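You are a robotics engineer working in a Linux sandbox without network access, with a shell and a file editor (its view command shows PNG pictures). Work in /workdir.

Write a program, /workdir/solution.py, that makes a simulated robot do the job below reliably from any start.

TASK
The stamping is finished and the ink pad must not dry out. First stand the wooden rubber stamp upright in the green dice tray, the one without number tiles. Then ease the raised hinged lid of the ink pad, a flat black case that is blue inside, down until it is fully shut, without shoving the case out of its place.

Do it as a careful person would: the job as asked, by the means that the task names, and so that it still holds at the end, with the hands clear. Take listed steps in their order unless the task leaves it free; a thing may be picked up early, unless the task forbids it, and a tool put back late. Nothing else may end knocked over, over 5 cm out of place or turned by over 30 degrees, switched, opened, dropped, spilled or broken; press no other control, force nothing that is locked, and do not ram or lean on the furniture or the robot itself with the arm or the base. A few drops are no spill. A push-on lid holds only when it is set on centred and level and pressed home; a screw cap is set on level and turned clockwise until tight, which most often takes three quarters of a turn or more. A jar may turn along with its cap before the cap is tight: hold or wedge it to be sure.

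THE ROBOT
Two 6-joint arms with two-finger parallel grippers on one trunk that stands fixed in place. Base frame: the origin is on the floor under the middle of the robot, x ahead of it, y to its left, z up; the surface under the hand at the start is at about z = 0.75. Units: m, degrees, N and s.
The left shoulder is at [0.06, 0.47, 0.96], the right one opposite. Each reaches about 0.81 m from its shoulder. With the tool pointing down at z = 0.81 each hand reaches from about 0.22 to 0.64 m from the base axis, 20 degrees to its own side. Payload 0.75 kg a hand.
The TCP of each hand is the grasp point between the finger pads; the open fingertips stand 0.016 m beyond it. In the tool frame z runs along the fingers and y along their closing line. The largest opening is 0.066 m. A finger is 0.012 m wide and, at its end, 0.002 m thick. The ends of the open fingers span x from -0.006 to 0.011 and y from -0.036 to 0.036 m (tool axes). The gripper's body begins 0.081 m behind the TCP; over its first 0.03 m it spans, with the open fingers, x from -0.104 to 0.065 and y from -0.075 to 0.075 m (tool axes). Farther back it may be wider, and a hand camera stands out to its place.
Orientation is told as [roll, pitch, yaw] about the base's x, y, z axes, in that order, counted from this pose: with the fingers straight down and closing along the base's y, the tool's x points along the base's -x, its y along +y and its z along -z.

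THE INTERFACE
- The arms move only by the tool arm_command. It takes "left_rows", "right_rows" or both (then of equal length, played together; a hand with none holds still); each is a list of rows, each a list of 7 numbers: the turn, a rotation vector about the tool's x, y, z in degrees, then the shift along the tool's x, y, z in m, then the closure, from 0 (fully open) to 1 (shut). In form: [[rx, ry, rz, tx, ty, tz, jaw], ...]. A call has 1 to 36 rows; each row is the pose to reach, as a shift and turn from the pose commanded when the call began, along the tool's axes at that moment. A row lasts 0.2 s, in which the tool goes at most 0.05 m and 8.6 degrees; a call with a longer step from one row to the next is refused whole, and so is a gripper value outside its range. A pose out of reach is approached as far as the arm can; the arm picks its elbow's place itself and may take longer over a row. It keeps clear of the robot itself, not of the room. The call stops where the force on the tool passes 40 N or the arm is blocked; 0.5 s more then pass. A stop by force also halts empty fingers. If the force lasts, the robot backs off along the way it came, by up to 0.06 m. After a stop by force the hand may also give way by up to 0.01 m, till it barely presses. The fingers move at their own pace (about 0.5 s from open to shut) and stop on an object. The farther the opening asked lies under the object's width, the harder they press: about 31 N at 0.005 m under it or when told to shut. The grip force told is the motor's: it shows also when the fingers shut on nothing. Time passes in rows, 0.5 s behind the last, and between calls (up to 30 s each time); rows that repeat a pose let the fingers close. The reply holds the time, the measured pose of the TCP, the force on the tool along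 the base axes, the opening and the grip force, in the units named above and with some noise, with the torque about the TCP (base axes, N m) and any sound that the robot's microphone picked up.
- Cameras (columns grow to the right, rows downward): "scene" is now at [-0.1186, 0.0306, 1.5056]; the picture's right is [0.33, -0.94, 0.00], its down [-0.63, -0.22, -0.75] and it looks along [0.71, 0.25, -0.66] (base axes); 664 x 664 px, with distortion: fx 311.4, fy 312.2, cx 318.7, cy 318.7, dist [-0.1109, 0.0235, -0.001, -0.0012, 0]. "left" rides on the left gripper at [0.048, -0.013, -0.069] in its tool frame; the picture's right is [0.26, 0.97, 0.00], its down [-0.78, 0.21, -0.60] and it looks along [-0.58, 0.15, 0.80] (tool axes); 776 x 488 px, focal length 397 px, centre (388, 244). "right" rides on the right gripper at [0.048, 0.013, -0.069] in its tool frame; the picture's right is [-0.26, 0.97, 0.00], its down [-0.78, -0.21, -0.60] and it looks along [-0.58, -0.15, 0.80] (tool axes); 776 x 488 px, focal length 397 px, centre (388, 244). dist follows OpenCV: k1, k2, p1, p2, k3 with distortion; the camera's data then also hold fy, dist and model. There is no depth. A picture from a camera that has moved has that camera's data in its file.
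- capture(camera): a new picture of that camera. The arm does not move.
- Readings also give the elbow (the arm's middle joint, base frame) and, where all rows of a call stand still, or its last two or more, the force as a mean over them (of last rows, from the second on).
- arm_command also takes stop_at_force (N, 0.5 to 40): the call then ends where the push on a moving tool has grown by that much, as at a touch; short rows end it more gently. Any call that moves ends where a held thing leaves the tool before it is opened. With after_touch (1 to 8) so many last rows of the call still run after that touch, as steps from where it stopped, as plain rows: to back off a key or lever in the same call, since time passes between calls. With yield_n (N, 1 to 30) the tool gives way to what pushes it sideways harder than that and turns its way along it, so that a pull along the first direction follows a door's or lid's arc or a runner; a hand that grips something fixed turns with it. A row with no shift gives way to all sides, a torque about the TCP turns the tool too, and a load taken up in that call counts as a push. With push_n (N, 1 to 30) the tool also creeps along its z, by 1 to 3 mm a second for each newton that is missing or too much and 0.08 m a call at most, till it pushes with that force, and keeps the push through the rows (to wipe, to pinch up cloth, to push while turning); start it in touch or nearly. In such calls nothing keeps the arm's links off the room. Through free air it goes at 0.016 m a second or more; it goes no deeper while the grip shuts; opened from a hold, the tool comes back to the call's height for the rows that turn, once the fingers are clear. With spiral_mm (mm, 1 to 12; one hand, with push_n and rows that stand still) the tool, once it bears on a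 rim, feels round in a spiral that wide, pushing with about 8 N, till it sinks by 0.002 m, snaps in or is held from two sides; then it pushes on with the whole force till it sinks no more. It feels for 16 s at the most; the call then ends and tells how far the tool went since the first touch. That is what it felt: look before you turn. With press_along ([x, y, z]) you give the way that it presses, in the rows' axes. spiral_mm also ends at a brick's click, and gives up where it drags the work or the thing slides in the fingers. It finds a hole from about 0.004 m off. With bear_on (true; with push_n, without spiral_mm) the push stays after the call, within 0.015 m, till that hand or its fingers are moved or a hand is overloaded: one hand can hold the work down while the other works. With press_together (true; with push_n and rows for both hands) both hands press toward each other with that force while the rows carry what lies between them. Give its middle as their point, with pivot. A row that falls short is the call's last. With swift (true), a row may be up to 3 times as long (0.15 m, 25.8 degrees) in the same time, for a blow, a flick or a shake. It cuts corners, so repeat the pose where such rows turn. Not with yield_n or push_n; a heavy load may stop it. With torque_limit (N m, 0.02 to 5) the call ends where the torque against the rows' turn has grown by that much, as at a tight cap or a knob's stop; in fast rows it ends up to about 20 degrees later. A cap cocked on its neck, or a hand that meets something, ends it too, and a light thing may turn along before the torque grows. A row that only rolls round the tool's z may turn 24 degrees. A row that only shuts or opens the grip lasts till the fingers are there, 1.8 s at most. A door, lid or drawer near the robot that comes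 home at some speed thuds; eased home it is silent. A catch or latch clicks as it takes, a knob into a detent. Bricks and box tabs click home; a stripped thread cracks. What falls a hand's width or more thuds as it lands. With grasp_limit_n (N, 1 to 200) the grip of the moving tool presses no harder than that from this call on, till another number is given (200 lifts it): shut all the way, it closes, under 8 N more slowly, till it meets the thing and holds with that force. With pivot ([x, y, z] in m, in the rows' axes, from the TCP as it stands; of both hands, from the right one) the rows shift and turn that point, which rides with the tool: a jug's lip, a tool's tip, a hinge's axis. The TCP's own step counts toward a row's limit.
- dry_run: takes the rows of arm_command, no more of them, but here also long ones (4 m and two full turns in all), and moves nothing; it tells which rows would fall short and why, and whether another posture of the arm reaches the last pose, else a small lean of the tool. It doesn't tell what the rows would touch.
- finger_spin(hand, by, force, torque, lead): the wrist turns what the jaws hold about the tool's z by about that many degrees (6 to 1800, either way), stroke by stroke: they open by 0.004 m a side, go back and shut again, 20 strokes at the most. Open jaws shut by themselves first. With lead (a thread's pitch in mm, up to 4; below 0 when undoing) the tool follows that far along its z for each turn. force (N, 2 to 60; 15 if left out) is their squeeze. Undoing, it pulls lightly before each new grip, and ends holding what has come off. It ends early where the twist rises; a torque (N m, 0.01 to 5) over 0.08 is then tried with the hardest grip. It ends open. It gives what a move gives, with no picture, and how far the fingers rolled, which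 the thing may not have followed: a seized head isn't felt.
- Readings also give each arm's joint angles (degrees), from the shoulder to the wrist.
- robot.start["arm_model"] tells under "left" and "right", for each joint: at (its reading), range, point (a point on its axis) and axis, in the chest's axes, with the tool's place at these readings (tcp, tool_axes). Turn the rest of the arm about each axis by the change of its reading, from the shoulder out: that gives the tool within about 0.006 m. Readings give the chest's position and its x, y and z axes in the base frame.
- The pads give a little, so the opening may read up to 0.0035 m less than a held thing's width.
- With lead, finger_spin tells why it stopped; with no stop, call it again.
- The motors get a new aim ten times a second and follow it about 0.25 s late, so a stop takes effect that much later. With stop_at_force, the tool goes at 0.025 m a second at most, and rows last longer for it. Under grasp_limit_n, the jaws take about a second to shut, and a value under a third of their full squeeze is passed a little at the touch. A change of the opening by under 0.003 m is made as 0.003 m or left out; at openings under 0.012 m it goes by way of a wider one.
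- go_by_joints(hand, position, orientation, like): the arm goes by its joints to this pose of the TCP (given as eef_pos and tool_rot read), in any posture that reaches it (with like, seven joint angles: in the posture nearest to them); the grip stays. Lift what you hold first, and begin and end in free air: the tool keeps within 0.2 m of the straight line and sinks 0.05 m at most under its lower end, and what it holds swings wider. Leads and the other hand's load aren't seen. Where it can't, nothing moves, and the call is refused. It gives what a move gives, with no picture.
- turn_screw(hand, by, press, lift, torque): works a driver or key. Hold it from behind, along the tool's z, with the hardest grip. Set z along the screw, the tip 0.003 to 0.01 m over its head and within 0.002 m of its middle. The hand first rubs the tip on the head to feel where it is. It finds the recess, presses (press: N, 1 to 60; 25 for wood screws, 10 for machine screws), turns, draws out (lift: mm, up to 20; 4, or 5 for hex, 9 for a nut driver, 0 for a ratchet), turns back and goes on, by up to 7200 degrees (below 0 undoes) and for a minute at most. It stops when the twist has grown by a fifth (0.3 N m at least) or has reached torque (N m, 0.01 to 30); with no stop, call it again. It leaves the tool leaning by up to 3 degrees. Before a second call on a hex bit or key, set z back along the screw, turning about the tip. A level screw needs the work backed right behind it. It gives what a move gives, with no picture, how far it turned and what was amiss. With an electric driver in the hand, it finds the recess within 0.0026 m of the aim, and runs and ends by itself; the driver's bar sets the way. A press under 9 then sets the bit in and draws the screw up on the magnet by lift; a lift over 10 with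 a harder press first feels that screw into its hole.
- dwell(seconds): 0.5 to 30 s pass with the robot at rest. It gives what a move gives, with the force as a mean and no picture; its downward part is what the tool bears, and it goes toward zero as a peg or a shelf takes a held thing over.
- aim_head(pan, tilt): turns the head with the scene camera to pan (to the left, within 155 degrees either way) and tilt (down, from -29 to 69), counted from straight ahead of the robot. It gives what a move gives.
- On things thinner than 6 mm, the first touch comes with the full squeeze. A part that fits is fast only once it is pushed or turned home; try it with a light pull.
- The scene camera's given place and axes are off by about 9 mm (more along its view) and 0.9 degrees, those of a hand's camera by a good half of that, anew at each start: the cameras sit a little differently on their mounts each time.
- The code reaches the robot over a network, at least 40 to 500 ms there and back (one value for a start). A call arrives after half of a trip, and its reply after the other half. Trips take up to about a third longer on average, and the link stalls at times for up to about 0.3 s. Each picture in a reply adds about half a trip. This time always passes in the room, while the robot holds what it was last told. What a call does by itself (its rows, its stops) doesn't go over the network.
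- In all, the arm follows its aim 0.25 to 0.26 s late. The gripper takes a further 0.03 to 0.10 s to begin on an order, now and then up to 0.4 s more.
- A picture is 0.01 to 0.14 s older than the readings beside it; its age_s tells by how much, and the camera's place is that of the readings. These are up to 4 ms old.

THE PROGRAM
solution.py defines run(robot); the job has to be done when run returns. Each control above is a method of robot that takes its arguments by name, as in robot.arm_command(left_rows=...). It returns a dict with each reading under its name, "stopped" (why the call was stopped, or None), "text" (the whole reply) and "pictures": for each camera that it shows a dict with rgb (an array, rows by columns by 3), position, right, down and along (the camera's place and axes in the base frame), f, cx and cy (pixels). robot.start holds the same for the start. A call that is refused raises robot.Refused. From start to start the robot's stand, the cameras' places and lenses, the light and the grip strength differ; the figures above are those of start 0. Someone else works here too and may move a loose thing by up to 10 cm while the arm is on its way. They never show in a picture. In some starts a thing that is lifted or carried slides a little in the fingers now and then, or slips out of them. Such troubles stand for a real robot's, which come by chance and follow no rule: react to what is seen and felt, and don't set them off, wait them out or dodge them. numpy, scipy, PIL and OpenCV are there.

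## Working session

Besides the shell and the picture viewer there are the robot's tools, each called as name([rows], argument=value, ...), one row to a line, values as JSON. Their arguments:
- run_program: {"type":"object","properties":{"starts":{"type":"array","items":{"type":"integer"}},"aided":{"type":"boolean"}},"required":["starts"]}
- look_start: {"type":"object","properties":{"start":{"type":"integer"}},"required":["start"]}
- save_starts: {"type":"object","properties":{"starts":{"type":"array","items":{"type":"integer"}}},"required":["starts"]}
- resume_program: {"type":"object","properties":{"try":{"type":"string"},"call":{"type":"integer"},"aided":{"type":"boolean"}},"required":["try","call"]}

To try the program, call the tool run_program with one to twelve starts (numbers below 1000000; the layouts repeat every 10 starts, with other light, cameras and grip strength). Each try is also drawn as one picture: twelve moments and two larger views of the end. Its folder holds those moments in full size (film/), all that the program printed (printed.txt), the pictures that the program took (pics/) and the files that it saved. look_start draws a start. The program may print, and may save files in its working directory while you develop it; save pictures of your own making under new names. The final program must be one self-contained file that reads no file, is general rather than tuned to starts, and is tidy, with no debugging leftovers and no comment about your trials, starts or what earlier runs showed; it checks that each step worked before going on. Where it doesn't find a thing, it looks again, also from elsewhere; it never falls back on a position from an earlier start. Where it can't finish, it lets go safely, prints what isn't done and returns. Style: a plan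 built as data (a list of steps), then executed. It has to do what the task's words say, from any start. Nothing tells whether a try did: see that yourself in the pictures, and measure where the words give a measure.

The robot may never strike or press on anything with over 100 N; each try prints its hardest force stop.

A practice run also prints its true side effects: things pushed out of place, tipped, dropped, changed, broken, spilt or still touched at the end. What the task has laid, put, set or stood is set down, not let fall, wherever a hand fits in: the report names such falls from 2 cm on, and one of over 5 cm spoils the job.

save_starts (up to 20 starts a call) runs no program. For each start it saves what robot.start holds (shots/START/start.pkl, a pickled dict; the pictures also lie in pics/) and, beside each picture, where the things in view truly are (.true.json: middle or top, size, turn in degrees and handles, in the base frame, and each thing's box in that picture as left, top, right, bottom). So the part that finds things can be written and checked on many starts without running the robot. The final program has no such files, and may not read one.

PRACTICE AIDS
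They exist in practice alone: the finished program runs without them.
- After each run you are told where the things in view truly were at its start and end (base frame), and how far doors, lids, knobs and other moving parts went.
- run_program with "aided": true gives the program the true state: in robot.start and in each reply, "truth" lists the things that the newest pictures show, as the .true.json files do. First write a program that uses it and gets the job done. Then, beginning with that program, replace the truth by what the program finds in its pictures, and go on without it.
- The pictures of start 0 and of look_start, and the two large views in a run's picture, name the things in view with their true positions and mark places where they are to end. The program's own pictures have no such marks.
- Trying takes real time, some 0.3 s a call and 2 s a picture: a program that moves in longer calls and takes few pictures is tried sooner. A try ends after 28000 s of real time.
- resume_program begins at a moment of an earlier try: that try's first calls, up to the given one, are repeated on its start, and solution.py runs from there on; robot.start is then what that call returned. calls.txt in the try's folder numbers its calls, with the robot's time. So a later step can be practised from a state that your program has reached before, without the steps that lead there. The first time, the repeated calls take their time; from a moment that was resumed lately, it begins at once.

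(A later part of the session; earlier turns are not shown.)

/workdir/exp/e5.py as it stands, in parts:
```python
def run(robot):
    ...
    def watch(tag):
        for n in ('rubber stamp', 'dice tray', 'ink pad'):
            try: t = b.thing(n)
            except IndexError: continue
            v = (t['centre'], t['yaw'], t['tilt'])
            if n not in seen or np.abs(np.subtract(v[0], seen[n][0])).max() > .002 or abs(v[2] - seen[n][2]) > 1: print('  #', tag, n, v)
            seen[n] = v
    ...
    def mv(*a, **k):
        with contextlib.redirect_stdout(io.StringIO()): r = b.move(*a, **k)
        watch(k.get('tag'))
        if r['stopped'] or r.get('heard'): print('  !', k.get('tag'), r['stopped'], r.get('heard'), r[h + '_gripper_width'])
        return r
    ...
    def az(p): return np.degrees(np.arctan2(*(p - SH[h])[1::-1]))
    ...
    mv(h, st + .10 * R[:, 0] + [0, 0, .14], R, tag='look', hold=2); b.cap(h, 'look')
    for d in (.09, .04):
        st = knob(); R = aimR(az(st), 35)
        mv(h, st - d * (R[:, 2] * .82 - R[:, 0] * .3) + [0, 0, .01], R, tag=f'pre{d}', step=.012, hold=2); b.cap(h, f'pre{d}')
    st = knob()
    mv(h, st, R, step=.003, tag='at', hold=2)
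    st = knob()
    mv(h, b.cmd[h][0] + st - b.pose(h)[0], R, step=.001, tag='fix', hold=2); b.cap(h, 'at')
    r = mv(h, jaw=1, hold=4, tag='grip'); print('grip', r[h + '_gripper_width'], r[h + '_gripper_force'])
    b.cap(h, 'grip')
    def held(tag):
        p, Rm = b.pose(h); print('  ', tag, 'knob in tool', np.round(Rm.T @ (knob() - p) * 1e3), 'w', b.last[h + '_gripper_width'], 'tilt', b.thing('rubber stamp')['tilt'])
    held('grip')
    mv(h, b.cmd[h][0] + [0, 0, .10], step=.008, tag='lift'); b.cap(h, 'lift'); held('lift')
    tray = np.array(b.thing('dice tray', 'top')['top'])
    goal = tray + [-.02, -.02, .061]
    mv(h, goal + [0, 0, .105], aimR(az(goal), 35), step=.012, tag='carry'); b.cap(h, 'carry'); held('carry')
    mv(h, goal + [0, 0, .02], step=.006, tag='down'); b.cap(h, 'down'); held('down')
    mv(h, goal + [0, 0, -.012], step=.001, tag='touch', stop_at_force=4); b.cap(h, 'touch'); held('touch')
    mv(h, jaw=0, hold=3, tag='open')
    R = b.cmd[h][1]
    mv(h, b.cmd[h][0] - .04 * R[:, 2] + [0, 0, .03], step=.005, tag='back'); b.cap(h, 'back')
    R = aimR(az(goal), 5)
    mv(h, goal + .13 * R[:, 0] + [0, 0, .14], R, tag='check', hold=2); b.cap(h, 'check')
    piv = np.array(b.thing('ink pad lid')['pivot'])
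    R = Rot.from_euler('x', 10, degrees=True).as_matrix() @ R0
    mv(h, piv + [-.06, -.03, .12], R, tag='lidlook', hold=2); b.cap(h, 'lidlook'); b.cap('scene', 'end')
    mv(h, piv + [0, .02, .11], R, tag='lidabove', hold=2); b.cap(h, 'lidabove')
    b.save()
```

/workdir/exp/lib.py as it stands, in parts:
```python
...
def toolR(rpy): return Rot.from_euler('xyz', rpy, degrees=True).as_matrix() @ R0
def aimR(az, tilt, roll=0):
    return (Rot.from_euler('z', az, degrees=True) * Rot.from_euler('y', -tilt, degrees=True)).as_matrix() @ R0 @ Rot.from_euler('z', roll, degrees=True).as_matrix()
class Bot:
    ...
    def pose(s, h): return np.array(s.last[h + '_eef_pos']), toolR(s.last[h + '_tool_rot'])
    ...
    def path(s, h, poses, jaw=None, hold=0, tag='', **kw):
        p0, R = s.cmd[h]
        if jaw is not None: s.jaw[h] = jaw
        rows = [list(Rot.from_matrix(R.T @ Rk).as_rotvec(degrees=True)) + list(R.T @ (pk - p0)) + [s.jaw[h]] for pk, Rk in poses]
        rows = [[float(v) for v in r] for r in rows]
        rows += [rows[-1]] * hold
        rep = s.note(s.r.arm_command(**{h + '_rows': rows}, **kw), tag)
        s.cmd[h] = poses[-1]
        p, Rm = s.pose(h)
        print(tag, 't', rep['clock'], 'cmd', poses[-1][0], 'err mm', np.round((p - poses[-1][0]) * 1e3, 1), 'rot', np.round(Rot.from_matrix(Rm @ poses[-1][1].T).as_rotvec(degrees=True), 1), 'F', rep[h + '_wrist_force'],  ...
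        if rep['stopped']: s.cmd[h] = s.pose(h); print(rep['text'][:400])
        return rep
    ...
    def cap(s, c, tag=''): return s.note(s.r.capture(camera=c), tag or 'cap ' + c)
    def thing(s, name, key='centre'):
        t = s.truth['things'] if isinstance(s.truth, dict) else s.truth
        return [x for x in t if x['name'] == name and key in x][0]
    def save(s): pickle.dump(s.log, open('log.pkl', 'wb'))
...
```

View /workdir/view/m.png

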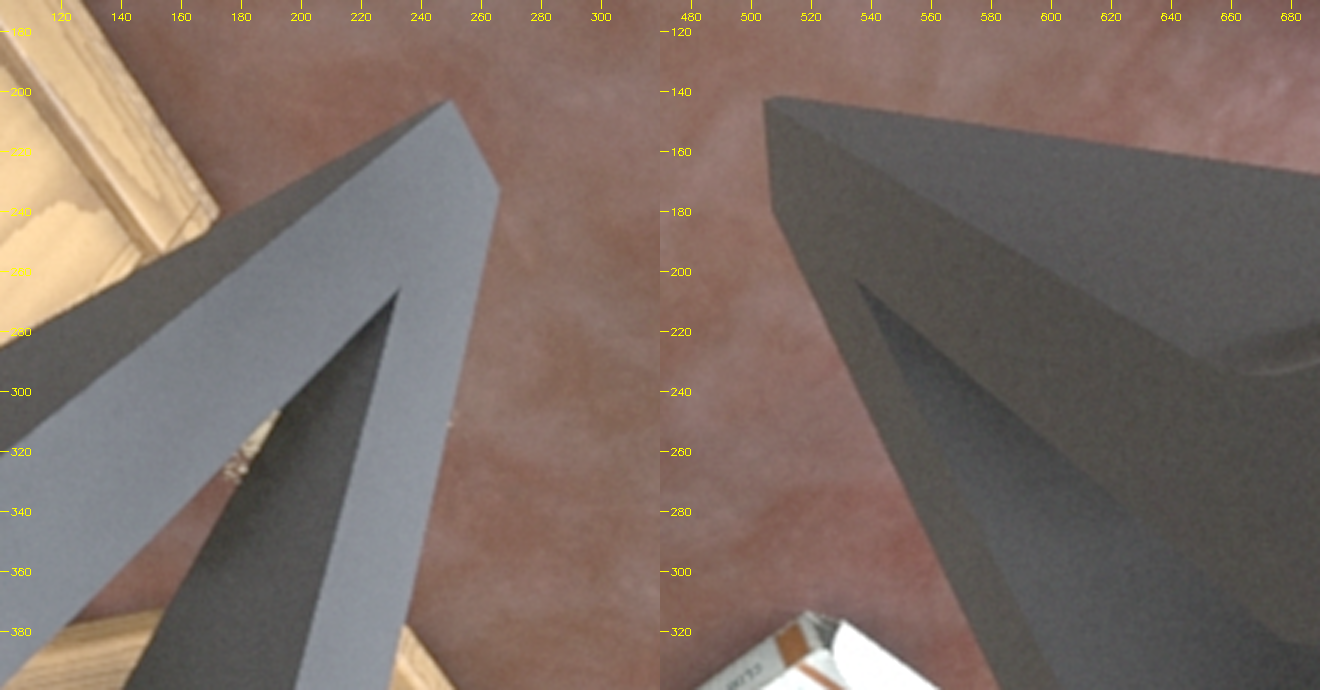

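```bash
cd /workdir; cat > exp/vis.py <<'E'
import numpy as np, cv2, pickle
from scipy.spatial.transform import Rotation as Rot
from scipy.optimize import least_squares
from scipy.ndimage import map_coordinates
np.set_printoptions(precision=4, suppress=True, linewidth=170)
def rv(v): return Rot.from_rotvec(v).as_matrix()
class Cam:
    def __init__(s, pic):
        s.p = np.array(pic['position'], float); s.R = Rot.from_matrix(np.array([pic['right'], pic['down'], pic['along']]).T).as_matrix()
        s.f = np.array([pic['f'], pic.get('fy', pic['f'])]); s.c = np.array([pic['cx'], pic['cy']]); s.dist = np.array(pic.get('dist', np.zeros(5)), float)
        s.rgb = pic['rgb']
    def proj(s, P, p=None, R=None):
        X = (np.asarray(P) - (s.p if p is None else p)) @ (s.R if R is None else R)
        x = X[..., :2] / np.maximum(X[..., 2:], 1e-3)
        if s.dist.any():
            k1, k2, p1, p2, k3 = s.dist; r2 = (x ** 2).sum(-1, keepdims=True); a, b = x[..., :1], x[..., 1:]
            x = x * (1 + k1 * r2 + k2 * r2 ** 2 + k3 * r2 ** 3) + np.concatenate([2 * p1 * a * b + p2 * (r2 + 2 * a * a), p1 * (r2 + 2 * b * b) + 2 * p2 * a * b], -1)
        return x * s.f + s.c
def logs(rgb): return np.log(cv2.GaussianBlur(rgb.astype(np.float32), (0, 0), .8) + 8)
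def grey(rgb):
    L = logs(rgb); return -np.clip(L.max(2) - L.min(2), .12, .45)
def blue(rgb):
    L = logs(rgb); return np.clip(L[..., 2] - np.maximum(L[..., 0], L[..., 1]), .1, .7)
def green(rgb):
    L = logs(rgb); return np.clip(L[..., 1] - L[..., 0], -.1, .5)
def sample(F, xy): return map_coordinates(F, [xy[..., 1], xy[..., 0]], order=1, mode='nearest')
def outline(poly, n, closed=True):
    poly = np.asarray(poly, float); A = poly if closed else poly[:-1]; B = np.roll(poly, -1, 0)[:len(A)]
    n = np.broadcast_to(n, len(A))
    P = np.vstack([a + (b - a) * np.linspace(.08, .92, k)[:, None] for a, b, k in zip(A, B, n)])
    T = np.vstack([np.tile((b - a) / np.linalg.norm(b - a), (k, 1)) for a, b, k in zip(A, B, n)])
    return P, T
def snap(F, xy, nrm, reach):
    s = np.arange(-reach - 1, reach + 1.01, .5); tang = nrm[:, ::-1] * [1, -1]
    prof = np.mean([sample(F, xy[:, None] + s[:, None] * nrm[:, None] + t * tang[:, None]) for t in (-2, -1, 0, 1, 2)], 0)
    g = prof[:, :-4] - prof[:, 4:]; s = s[2:-2]
    k = np.argmax(g * (1 - .3 * (s / reach) ** 2), 1)
    w = np.clip(g - .5 * g[np.arange(len(g)), k][:, None], 0, None) * (np.abs(s - s[k][:, None]) <= 2.5)
    off = (w * s).sum(1) / np.maximum(w.sum(1), 1e-9)
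    H, W = F.shape; ok = (xy > 3).all(1) & (xy < [W - 4, H - 4]).all(1)
    return xy + off[:, None] * nrm, g[np.arange(len(g)), k] * ok
E
cat > a2.py <<'E'
exec(open('exp/lib.py').read()); exec(open('exp/vis.py').read())
def finger(G, side, g):
    a1, a2, zt, th, fx, nx, ny = G
    y = side * g / 2
    near = np.array([a1, y + side * th, zt]); tip0 = np.array([a1, y, zt]); tip1 = np.array([-a2, y, zt])
    segs = [(near + np.array([nx, side * ny, -1]) * .026, near, 14), (tip0, tip1, 8), (tip1, tip1 + np.array([-fx, 0, -1]) * .04, 16)]
    PT = [outline([a, b], n, False) for a, b, n in segs]
    return np.vstack([x[0] for x in PT]), np.vstack([x[1] for x in PT]) * side
def model(G, g):
    a, b = finger(G, -1, g), finger(G, 1, g); return np.vstack([a[0], b[0]]), np.vstack([a[1], b[1]])
def pr(c, P, T, x):
    p, R = c.p + x[:3], rv(x[3:]) @ c.R
    xy = c.proj(P, p, R); t = c.proj(P + 1e-4 * T, p, R) - xy; t /= np.linalg.norm(t, axis=1)[:, None]
    return xy, t[:, ::-1] * [-1, 1]
if __name__ == '__main__':
  D = []
  for s in range(20):
    d = pickle.load(open(f'shots/{s}/start.pkl', 'rb'))
    if s < 20: print(s, [(k, v.get('model'), v['f'], v['rgb'].shape[:2]) for k, v in d['pictures'].items()]) if s in (1, 12) else 0
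    for h in ('right', 'left'):
        c = Cam(d['pictures'][h]); p, R = np.array(d[h + '_eef_pos']), toolR(d[h + '_tool_rot'])
        c.p, c.R = R.T @ (c.p - p), R.T @ c.R
        D.append((s, h, c, grey(c.rgb), d[h + '_gripper_width']))
  print(np.mean([x[2].p for x in D[::2]], 0), np.std([x[2].p for x in D[::2]], 0))
  G = np.array([.006, .006, .016, .002, .25, .25, .35]); X = np.zeros((len(D), 6))
  grid = np.stack(np.meshgrid(*[np.arange(-.010, .0101, .001)] * 3), -1).reshape(-1, 3)
  for i, (s, h, c, F, g) in enumerate(D):
    P, T = model(G, g); xy, n = pr(c, P, T, np.zeros(6)); Fb = cv2.GaussianBlur(F, (0, 0), 2)
    XY = c.proj(P[None] - grid[:, None])
    sc = (sample(Fb, XY - 4 * n) - sample(Fb, XY + 4 * n)).mean(1)
    X[i, :3] = grid[sc.argmax()]
  for reach in (10, 6, 4, 3):
    O = []
    for x, (s, h, c, F, g) in zip(X, D):
        xy, n = pr(c, *model(G, g), x); q, w = snap(F, xy, n, reach); O.append((q, n, w > .05))
    def res(v):
        G = v[:7]; X = v[7:].reshape(-1, 6); P, T = model(G, .066)
        r = [(((pr(d[2], P, T, x)[0] - q) * n).sum(1) * w) / .5 for x, d, (q, n, w) in zip(X, D, O)]
        return np.concatenate(r + [(X / [.003, .003, .003, .006, .006, .006]).ravel() * .5, [(G[2] - .016) / 1e-5]])
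    m = len(O[0][0]); S = np.zeros((len(D) * (m + 6) + 1, 7 + 6 * len(D)), bool); S[:, :7] = 1
    for i in range(len(D)): S[i * m:(i + 1) * m, 7 + 6 * i:13 + 6 * i] = 1; S[len(D) * m + 6 * i:len(D) * m + 6 * i + 6, 7 + 6 * i:13 + 6 * i] = 1
    r = least_squares(res, np.r_[G, X.ravel()], loss='soft_l1', jac_sparsity=S, x_scale='jac', max_nfev=40)
    G, X = r.x[:7], r.x[7:].reshape(-1, 6); e = r.fun[:m * len(D)].reshape(len(D), m) * .5
    print(reach, G, np.median(np.abs(e)))
  print(np.round(np.median(e[::2], 0), 1))
  for k in (0, 1): print(X[k::2].mean(0), X[k::2].std(0))
  print(np.round(np.c_[X[::2, :3] * 1e3, np.degrees(X[::2, 3:]), np.mean(np.abs(e[::2]) < 1, 1)], 2))
  pickle.dump((G, X), open('fing.pkl', 'wb'))
E
time python3 a2.py
```

```text
1 [('scene', 'radial', 314.3, (664, 664)), ('right', None, 397.4, (488, 776)), ('left', None, 397.4, (488, 776))]
12 [('scene', 'radial', 326.5, (664, 664)), ('right', None, 397.4, (488, 776)), ('left', None, 397.4, (488, 776))]
[ 0.0478  0.0126 -0.0691] [0.0003 0.0004 0.0002]
10 [ 0.0066  0.0038  0.016  -0.0008  0.1804  0.2463  0.2224] 0.19832497820392492
6 [0.0081 0.0017 0.016  0.0012 0.1727 0.2595 0.2549] 0.20548856798758558
4 [0.0082 0.0015 0.016  0.0015 0.1722 0.2624 0.2406] 0.19846101686793413
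3 [0.0083 0.0014 0.016  0.0015 0.1722 0.2634 0.2375] 0.19922785639798551
[ 0.   0.   0.  -0.  -0.  -0.1  0.  -0.  -0.1 -0.2 -0.1 -0.1 -0.  -0.1  0.3  0.2  0.1  0.  -0.  -0.  -0.  -0.  -0.2 -0.1 -0.2 -0.1 -0.2 -0.2 -0.1 -0.1 -0.1 -0.1  0.
  0.   0.   0.1  0.1  0.2 -0.   0.  -0.  -0.  -0.   0.1  0.   0.   0.   0.   0.   0.  -0.  -0.  -0.1 -0.2 -0.1 -0.  -0.   0.   0.   0.1 -0.  -0.1 -0.1 -0.   0.1  0.
  0.2  0.2  0.  -0.   0.  -0.  -0.  -0.  -0.   0. ]
[ 0.0003 -0.0041 -0.0001 -0.03   -0.0041 -0.016 ] [0.0029 0.0025 0.005  0.0133 0.0153 0.0094]
[-0.0009  0.0031  0.0011  0.0295 -0.0002  0.004 ] [0.0028 0.0022 0.0053 0.0131 0.0109 0.0074]
[[ 3.18 -2.01 -7.24 -2.51  0.61 -0.79  1.  ]
 [ 6.44 -6.44  7.66 -3.65 -3.46 -1.94  0.72]
 [-1.   -3.88  6.01 -1.78 -0.46 -1.09  0.99]
 [-3.15 -7.06  5.16 -1.01 -0.13 -0.37  1.  ]
 [ 2.38 -4.14 -6.24 -1.36 -0.01 -1.2   1.  ]
 [-2.45 -4.51  0.31 -1.51 -0.39 -0.75  1.  ]
 [ 3.19 -1.09 -6.53 -1.88  0.69 -1.37  1.  ]
 [-0.32 -0.39  0.7  -2.73 -0.02 -1.16  1.  ]
 [ 0.08 -5.59 -4.42 -1.11  0.07 -0.37  0.99]
 [-4.03 -4.8   7.42 -0.46 -0.46 -0.4   0.87]
 [-4.47  0.17 -1.65 -1.97 -1.08 -0.74  0.96]
 [ 0.88 -0.4   0.35 -1.85  0.68 -0.77  0.97]
 [ 0.63 -3.58 -1.66 -1.77 -0.49 -0.81  1.  ]
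 [ 1.39 -6.67 -3.29 -1.83  0.22 -0.83  1.  ]
 [-1.33 -4.8  -2.97 -1.52 -0.84 -0.48  1.  ]
 [-4.18 -0.45  8.19 -2.8  -0.38 -0.45  0.99]
 [ 0.28 -6.53 -5.23 -0.32 -0.02 -0.02  1.  ]
 [ 4.21 -5.73 -5.03 -1.71  0.12 -1.2   1.  ]
 [ 2.04 -7.88 -0.09 -1.35  0.46 -2.31  0.88]
 [ 1.52 -5.87  5.56 -1.24  0.24 -1.29  0.99]]
real	0m10.246s
user	0m10.109s
sys	0m0.216s
```

```bash
cd /workdir; python3 - <<'E'
s=open('a2.py').read()
s=s.replace("a1, a2, zt, th, fx, nx, ny = G","a1, a2, zt, th, fx, nx, ny, fy, y0 = G").replace("y = side * g / 2","y = side * (g / 2 + y0)").replace("[-fx, 0, -1]","[-fx, side * fy, -1]")
s=s.replace("G = np.array([.006, .006, .016, .002, .25, .25, .35])","G = np.array([.0083, .0014, .016, .0015, .172, .263, .2375, 0.03, 0])")
s=s.replace("v[:7]","v[:9]").replace("v[7:]","v[9:]").replace("7 + 6 *","9 + 6 *").replace("13 + 6 *","15 + 6 *").replace("S[:, :7]","S[:, :9]").replace("r.x[:7], r.x[7:]","r.x[:9], r.x[9:]").replace("max_nfev=40","max_nfev=100,tr_solver='lsmr',tr_options=dict(atol=1e-10,btol=1e-10)")
s=s.replace("    if s < 20: print","    if 0: print").replace("  print(np.round(np.median(e[::2], 0), 1))\n","")
open('a2.py','w').write(s)
E
time python3 a2.py
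```

```text
[ 0.0478  0.0126 -0.0691] [0.0003 0.0004 0.0002]
10 [ 0.009   0.0003  0.016   0.0024  0.2924  0.2359  0.3221  0.0657 -0.0002] 0.19832294673207262
6 [0.0087 0.0008 0.016  0.0023 0.3113 0.2283 0.3489 0.0724 0.0001] 0.19704781198304136
4 [0.0086 0.0009 0.016  0.0022 0.3132 0.226  0.3564 0.0734 0.0002] 0.1951005509698362
3 [0.0086 0.0009 0.016  0.0022 0.3144 0.2253 0.3591 0.074  0.0002] 0.19147958425486017
[ 0.0004 -0.0014  0.0001 -0.0054  0.0001 -0.0068] [0.0029 0.0029 0.0051 0.0072 0.0067 0.0105]
[-0.0004  0.0002  0.0012  0.005   0.0001 -0.0065] [0.0032 0.0028 0.0052 0.0084 0.0062 0.0061]
[[ 3.89  1.68 -6.9  -0.85  0.43 -0.01  0.97]
 [ 0.99 -1.05  5.7  -0.35  0.95 -1.35  0.76]
 [-0.49 -1.4   6.12 -0.54 -0.42 -0.51  1.  ]
 [-2.86 -5.45  4.86 -0.19  0.1  -0.02  1.  ]
 [ 3.3  -1.29 -6.21 -0.07 -0.22 -0.6   1.  ]
 [-2.32 -1.95  0.04 -0.25 -0.1  -0.23  1.  ]
 [ 4.06  2.92 -5.96 -0.08  0.37 -0.49  0.99]
 [-1.43 -0.69  6.39 -0.97  0.11 -1.68  0.91]
 [ 0.68 -3.44 -4.67 -0.11  0.08  0.06  1.  ]
 [-3.87 -2.86  7.33  0.53 -0.19  0.02  0.97]
 [-4.96  4.03 -1.55 -0.05 -0.54  0.01  0.95]
 [ 1.52  3.08  0.89 -0.14  0.49 -0.04  0.96]
 [ 1.28 -0.54 -1.51 -0.35 -0.58 -0.12  0.99]
 [ 2.2  -4.49 -3.47 -0.84  0.1  -0.35  1.  ]
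 [-1.05 -2.51 -3.3  -0.42 -0.65 -0.03  1.  ]
 [-4.38  2.96  8.59 -0.99 -0.02  0.35  0.97]
 [ 0.89 -4.69 -5.62  0.54  0.01  0.33  1.  ]
 [ 5.25 -3.04 -4.98 -0.5  -0.13 -0.61  1.  ]
 [ 3.08 -6.1  -0.11 -0.5   0.24 -1.89  0.86]
 [ 2.38 -3.4   5.79 -0.04  0.04 -0.68  0.99]]
real	0m7.080s
user	0m7.090s
sys	0m0.174s
```

```bash
cd /workdir; cat >> exp/vis.py <<'E'
def finger_outline(g):
    out = []
    for side in (-1, 1):
        y = side * g / 2
        near = np.array([.0086, y + side * .0022, .016]); t0 = np.array([.0086, y, .016]); t1 = np.array([-.0009, y, .016])
        for a, b, n in [(near + np.array([.225, side * .359, -1]) * .026, near, 14), (t0, t1, 8), (t1, t1 + np.array([-.314, side * .074, -1]) * .04, 16)]:
            P, T = outline([a, b], n, False); out.append((P, T * side))
    return np.vstack([o[0] for o in out]), np.vstack([o[1] for o in out])
def pr(c, P, T, p, R):
    xy = c.proj(P, p, R); t = c.proj(P + 1e-4 * T, p, R) - xy; t /= np.linalg.norm(t, axis=1)[:, None]
    return xy, t[:, ::-1] * [-1, 1]
def neutral(rgb):
    L = logs(rgb); C = L - L.mean(2, keepdims=True)
    own = np.median(np.vstack([C[330:400, 150:200].reshape(-1, 3), C[230:300, 640:720].reshape(-1, 3)]), 0)
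    return -np.minimum(np.linalg.norm(C - own, axis=2), .3)
def calibrate(pics, p0, R0_, g):
    c = Cam(pics[0]); F = np.mean([neutral(p['rgb']) for p in pics], 0)
    P, T = finger_outline(g); xy, n = pr(c, P, T, p0, R0_); Fb = cv2.GaussianBlur(F, (0, 0), 2)
    grid = np.stack(np.meshgrid(*[np.arange(-.011, .0111, .001)] * 3), -1).reshape(-1, 3)
    XY = c.proj(P[None] - grid[:, None], p0, R0_)
    x = np.r_[grid[(sample(Fb, XY - 4 * n) - sample(Fb, XY + 4 * n)).mean(1).argmax()], 0, 0, 0]
    for reach in (8, 5, 3):
        xy, n = pr(c, P, T, p0 + x[:3], rv(x[3:]) @ R0_); q, w = snap(F, xy, n, reach); w = w > .03
        r = least_squares(lambda x: np.r_[((c.proj(P, p0 + x[:3], rv(x[3:]) @ R0_) - q) * n).sum(1) * w / .6, x / [.005, .005, .005, .005, .005, .005]], x, loss='soft_l1', x_scale=.001); x = r.x
    return p0 + x[:3], rv(x[3:]) @ R0_, x, np.mean(w & (np.abs(r.fun[:len(P)]) * .6 < 1))
def load(run):
    L = pickle.load(open(f'runs/{run}/log.pkl', 'rb')); out = []; last = None
    for tag, r in L:
        if 'clock' in r: last = r
        for cam, pic in r['pictures'].items():
            out.append(dict(tag=tag, cam=cam, pic=pic, rep=last, truth={(t['name'] + ('top' if 'top' in t else '')): t for t in r.get('truth', [])}))
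    return out
E
cat > a3.py <<'E'
exec(open('exp/lib.py').read()); exec(open('exp/vis.py').read())
def rect(a, b, z): return np.array([[a, b, z], [-a, b, z], [-a, -b, z], [a, -b, z]])
def fitpad(c, ctr, ab, x=None, free=False, ret=False):
    F = blue(c.rgb); 
    def mod(x): 
        P, T = outline(rect(*(x[6:8] if free else ab), 0), [30, 20, 30, 20]); return P + ctr, T
    P, T = mod(np.r_[np.zeros(6), ab])
    if x is None:
        x = np.r_[np.zeros(6), ab]; xy, n = pr(c, P, T, c.p, c.R); Fb = cv2.GaussianBlur(F, (0, 0), 3)
        best = []
        for yaw in np.radians(np.arange(-8, 8.1, 2)):
          for dz in (-.01, 0, .01):
            grid = np.stack(np.meshgrid(*[np.arange(-.04, .0401, .002)] * 2, [dz]), -1).reshape(-1, 3)
            Rk = rv([0, 0, yaw]) @ c.R; XY = c.proj(P[None] - grid[:, None], c.p, Rk)
            sc = (sample(Fb, XY - 5 * n) - sample(Fb, XY + 5 * n)).mean(1); best.append((sc.max(), list(grid[sc.argmax()]) + [0, 0, yaw]))
        x[:6] = max(best)[1]
    for reach in (12, 8, 5, 3, 3):
        xy, n = pr(c, *mod(x), c.p + x[:3], rv(x[3:6]) @ c.R); q, w = snap(F, xy, n, reach); w = w > .1
        r = least_squares(lambda x: np.r_[((c.proj(mod(x)[0], c.p + x[:3], rv(x[3:6]) @ c.R) - q) * n).sum(1) * w / .5, x[:6] / [.02, .02, .02, .1, .1, .1], (x[6] - ab[0]) / 1e-5, (x[7] - ab[1]) / .01], x, loss='cauchy' if reach < 8 else 'soft_l1', x_scale=.001); x = r.x
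    return x, np.mean(w & (np.abs(r.fun[:len(P)]) * .5 < 1))
if __name__ == '__main__':
  for run in ['006_start%d' % s for s in (0, 1, 2, 4, 5, 6)] + ['004_start3']:
    D = [d for d in load(run) if d['cam'] == 'right']
    mounts = []
    for d in D:
        c = Cam(d['pic']); p, R = np.array(d['rep']['right_eef_pos']), toolR(d['rep']['right_tool_rot']); mounts.append((R.T @ (c.p - p), R.T @ c.R))
    mp = np.mean([m[0] for m in mounts], 0); mR = Rot.from_matrix([m[1] for m in mounts]).mean().as_matrix()
    op = [d['pic'] for d in D if d['rep']['right_gripper_width'] > .065]
    tp, tR, x, q = calibrate(op, mp, mR, .066); x1, q1 = calibrate(op[:1], mp, mR, .066)[2:]
    print(run, 'cal', np.round(x[:3] * 1e3, 1), np.round(np.degrees(x[3:]), 2), round(q, 2), 'single', np.round(x1[:3] * 1e3, 1), np.round(np.degrees(x1[3:]), 2), round(q1, 2))
    for d in D:
        if d['tag'] not in ('look', 'lidlook', 'lidabove', 'cap right') or d['truth']['ink pad lid']['now'] < 25: continue
        c = Cam(d['pic']); Rr = c.R @ mR.T; pr_ = c.p - Rr @ mp
        c.p, c.R = pr_ + Rr @ tp, Rr @ tR
        ctr = np.array(d['truth']['ink pad']['centre']) + [0, 0, .006]
        x, q = fitpad(c, ctr, (.051, .032), free=True)
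        Rt = rv(x[3:6]) @ Rr; pt = c.p + x[:3] - Rt @ tp
        print(f"   {d['tag']:9s} q {q:.2f} b {x[7]:.4f} dTCP", np.round((pt - pr_) * 1e3, 1), 'rot base', np.round(np.degrees(x[3:6]), 1), 'tool', np.round(np.degrees(Rr.T @ x[3:6]), 1), d['truth']['ink pad lid']['now'])
E
time python3 a3.py
```

```text
006_start0 cal [ 4.1  1.3 -7.6] [-1.12  0.28 -0.23] 0.99 single [ 4.   1.  -8.2] [-1.36  0.37 -0.28] 0.87
   look      q 0.86 b 0.0322 dTCP [-0.4 -1.   2.1] rot base [-1.  -2.4  2.9] tool [ 2.4 -0.6 -2.9] 111.3
   lidlook   q 1.00 b 0.0315 dTCP [-2.5  2.3 -0.1] rot base [-1.4 -2.4  3.3] tool [ 1.5 -1.8 -3.6] 111.4
   lidabove  q 0.83 b 0.0363 dTCP [ -0.6  34.6 -10.9] rot base [-15.2  -0.9   2.7] tool [15.2 -0.3 -2.7] 111.4
006_start1 cal [2.4 2.9 0.1] [-0.56  0.74  0.23] 0.97 single [2.7 2.8 0. ] [-0.67  0.38  0.17] 0.95
   look      q 0.86 b 0.0319 dTCP [-6.3  6.1  4.5] rot base [ 3.5 -2.2  2.1] tool [-0.1 -4.2 -2.1] 111.3
   lidlook   q 0.99 b 0.0315 dTCP [-5.6  8.2  5.6] rot base [ 2.6 -2.5  1.8] tool [-2.6 -2.2 -2.2] 111.4
   lidabove  q 0.84 b 0.0390 dTCP [ -1.7  50.6 -11.5] rot base [-15.8  -0.9   1.4] tool [15.8 -0.5 -1.5] 111.4
006_start2 cal [-0.7 -2.3  5.9] [-0.83 -0.07 -0.78] 1.0 single [-0.7 -2.1  6.2] [-0.65 -0.21 -0.78] 0.91
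   look      q 0.84 b 0.0319 dTCP [0.4 1.4 1.2] rot base [-1.2 -2.6  1.9] tool [ 2.7 -0.9 -1.9] 111.3
   lidlook   q 1.00 b 0.0317 dTCP [-0.3  4.5  2.2] rot base [-1.3 -1.6  2.4] tool [ 1.4 -1.2 -2.6] 111.4
   lidabove  q 0.86 b 0.0318 dTCP [-0.   6.   2.8] rot base [-1.7 -1.4  2. ] tool [ 1.7 -1.  -2.3] 111.4
006_start4 cal [ 3.3 -1.  -6.6] [-0.05  0.12 -0.29] 0.95 single [ 3.6 -2.1 -7. ] [-0.49 -0.08 -0.7 ] 0.87
   look      q 0.86 b 0.0320 dTCP [ 0.5 -1.5  2.6] rot base [-1.3 -3.2  4.7] tool [ 3.3 -0.8 -4.7] 111.3
   lidlook   q 1.00 b 0.0314 dTCP [ 0.4  0.8 -0.3] rot base [-1.4 -3.8  5.3] tool [ 1.4 -2.9 -5.8] 111.4
   lidabove  q 0.71 b 0.0316 dTCP [2.5 2.5 2. ] rot base [-1.9 -3.   4.4] tool [ 1.9 -2.1 -4.9] 111.4
006_start5 cal [-2.4 -2.  -0.3] [-0.33 -0.06  0.01] 0.97 single [-2.4 -2.   0.1] [-0.26 -0.26 -0.1 ] 0.96
   look      q 0.86 b 0.0318 dTCP [-9.6  8.1  2.4] rot base [ 3.7 -0.8 -2. ] tool [-1.4 -3.4  2. ] 111.3
   lidlook   q 1.00 b 0.0316 dTCP [-4.5  6.6  5.4] rot base [ 3.5  0.  -2.6] tool [-3.5 -0.4  2.5] 111.3
   lidabove  q 0.83 b 0.0316 dTCP [-3.2  5.6  7.6] rot base [ 4.1  0.3 -2.5] tool [-4.  -0.2  2.5] 111.3
006_start6 cal [ 4.   2.  -6.3] [-0.48  0.24 -0.78] 0.95 single [ 3.7  2.  -6.5] [-0.58  0.36 -0.76] 0.95
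   look      q 0.85 b 0.0317 dTCP [-7.6  7.2 -0.8] rot base [ 2.4 -0.   0.2] tool [-1.6 -1.7 -0.2] 111.3
   lidlook   q 1.00 b 0.0320 dTCP [-0.6  3.9  5.9] rot base [ 1.8  1.7 -0.6] tool [-1.9  1.5  0.9] 111.3
   lidabove  q 0.86 b 0.0315 dTCP [-0.6  0.7  6. ] rot base [ 3.3  1.3 -0.3] tool [-3.3  1.2  0.5] 111.3
004_start3 cal [-3.3 -5.9  5.3] [-0.34  0.09 -0.14] 0.96 single [-3.2 -5.9  5.3] [-0.36  0.04 -0.13] 0.97
   cap right q 1.00 b 0.0315 dTCP [-2.6  3.2  5.2] rot base [ 1.3 -0.3 -1. ] tool [-1.3 -0.6  0.9] 111.3
   cap right q 0.79 b 0.0316 dTCP [ -0.8 -58.   25.6] rot base [24.1  0.9 -0.7] tool [-24.1   0.8   1.1] 111.3
   cap right q 0.63 b 0.0305 dTCP [-2.1  2.   0.7] rot base [ 1.7  0.3 -0.9] tool [-1.7  0.3  0.9] 111.3
   cap right q 0.69 b 0.0305 dTCP [-2.2  1.9  0.8] rot base [ 1.7  0.3 -0.8] tool [-1.7  0.3  0.9] 111.3
   cap right q 0.58 b 0.0304 dTCP [-1.1  2.4  0.9] rot base [ 1.6  0.3 -1.1] tool [-1.6  0.1  1.1] 98.5
   cap right q 0.58 b 0.0311 dTCP [2.9 1.4 3.2] rot base [ 1.5  0.1 -1.3] tool [-1.5 -0.4  1.2] 67.3
   cap right q 0.36 b 0.0299 dTCP [ 2.2 10.2  6. ] rot base [ 1.3  0.3 -1.2] tool [-1.3 -0.3  1.2] 53.3
   cap right q 0.22 b 0.0323 dTCP [3.3 0.3 2.5] rot base [ 0.3 -0.4 -1.5] tool [-0.3 -1.1  1.1] 32.3
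real	0m15.974s
user	0m15.692s
sys	0m0.452s
```

```bash
cd /workdir
python3 - <<'E'
s=open('exp/e5.py').read()
import re
s=re.sub(r"; b\.cap\(h, [^)]*\)","",s).replace("    b.cap(h, 'grip')\n","").replace("; b.cap('scene', 'end')","")
a=s.index("    mv(h, goal + [0, 0, -.012]"); c=s.index("    mv(h, jaw=0, hold=3")
s=s[:a]+"""    T = []
    for k in range(9):
        r = mv(h, b.cmd[h][0] + [0, 0, -.004], step=.0007, tag='t', hold=2, jaw=1)
        T.append((round((b.pose(h)[0][2] - b.cmd[h][0][2]) * 1e3, 1), round(b.thing('rubber stamp')['centre'][2] * 1e3 - 795), r[h + '_mean force']))
    open('touch.txt', 'w').write('\\n'.join(map(str, T)))
"""+s[c:]
a=s.index("    R = aimR(az(goal), 5)"); c=s.index("    b.save()")
s=s[:a]+s[c:]
s=s.replace("if n not in seen or np.abs(np.subtract(v[0], seen[n][0])).max() > .002 or abs(v[2] - seen[n][2]) > 1:","if n in seen and not (n == 'rubber stamp' and b.jaw[h] and not b.last['stopped']) and (np.abs(np.subtract(v[0], seen[n][0])).max() > .004 or abs(v[2] - seen[n][2]) > 5):")
s=s.replace("print('grip', r[h + '_gripper_width'], r[h + '_gripper_force'])","").replace("print('  ', tag, 'knob in tool',","print(tag,").replace("; held('down')","")
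s=s.replace("def held(tag):","def held(tag):\n        if b.last['stopped']: print(b.last['text'][-300:]); b.cap(h); b.cap('scene')")
open('exp/e6.py','w').write(s)
E
cat exp/lib.py exp/e6.py > solution.py; python3 -m py_compile solution.py
```

```text
(no output)
```

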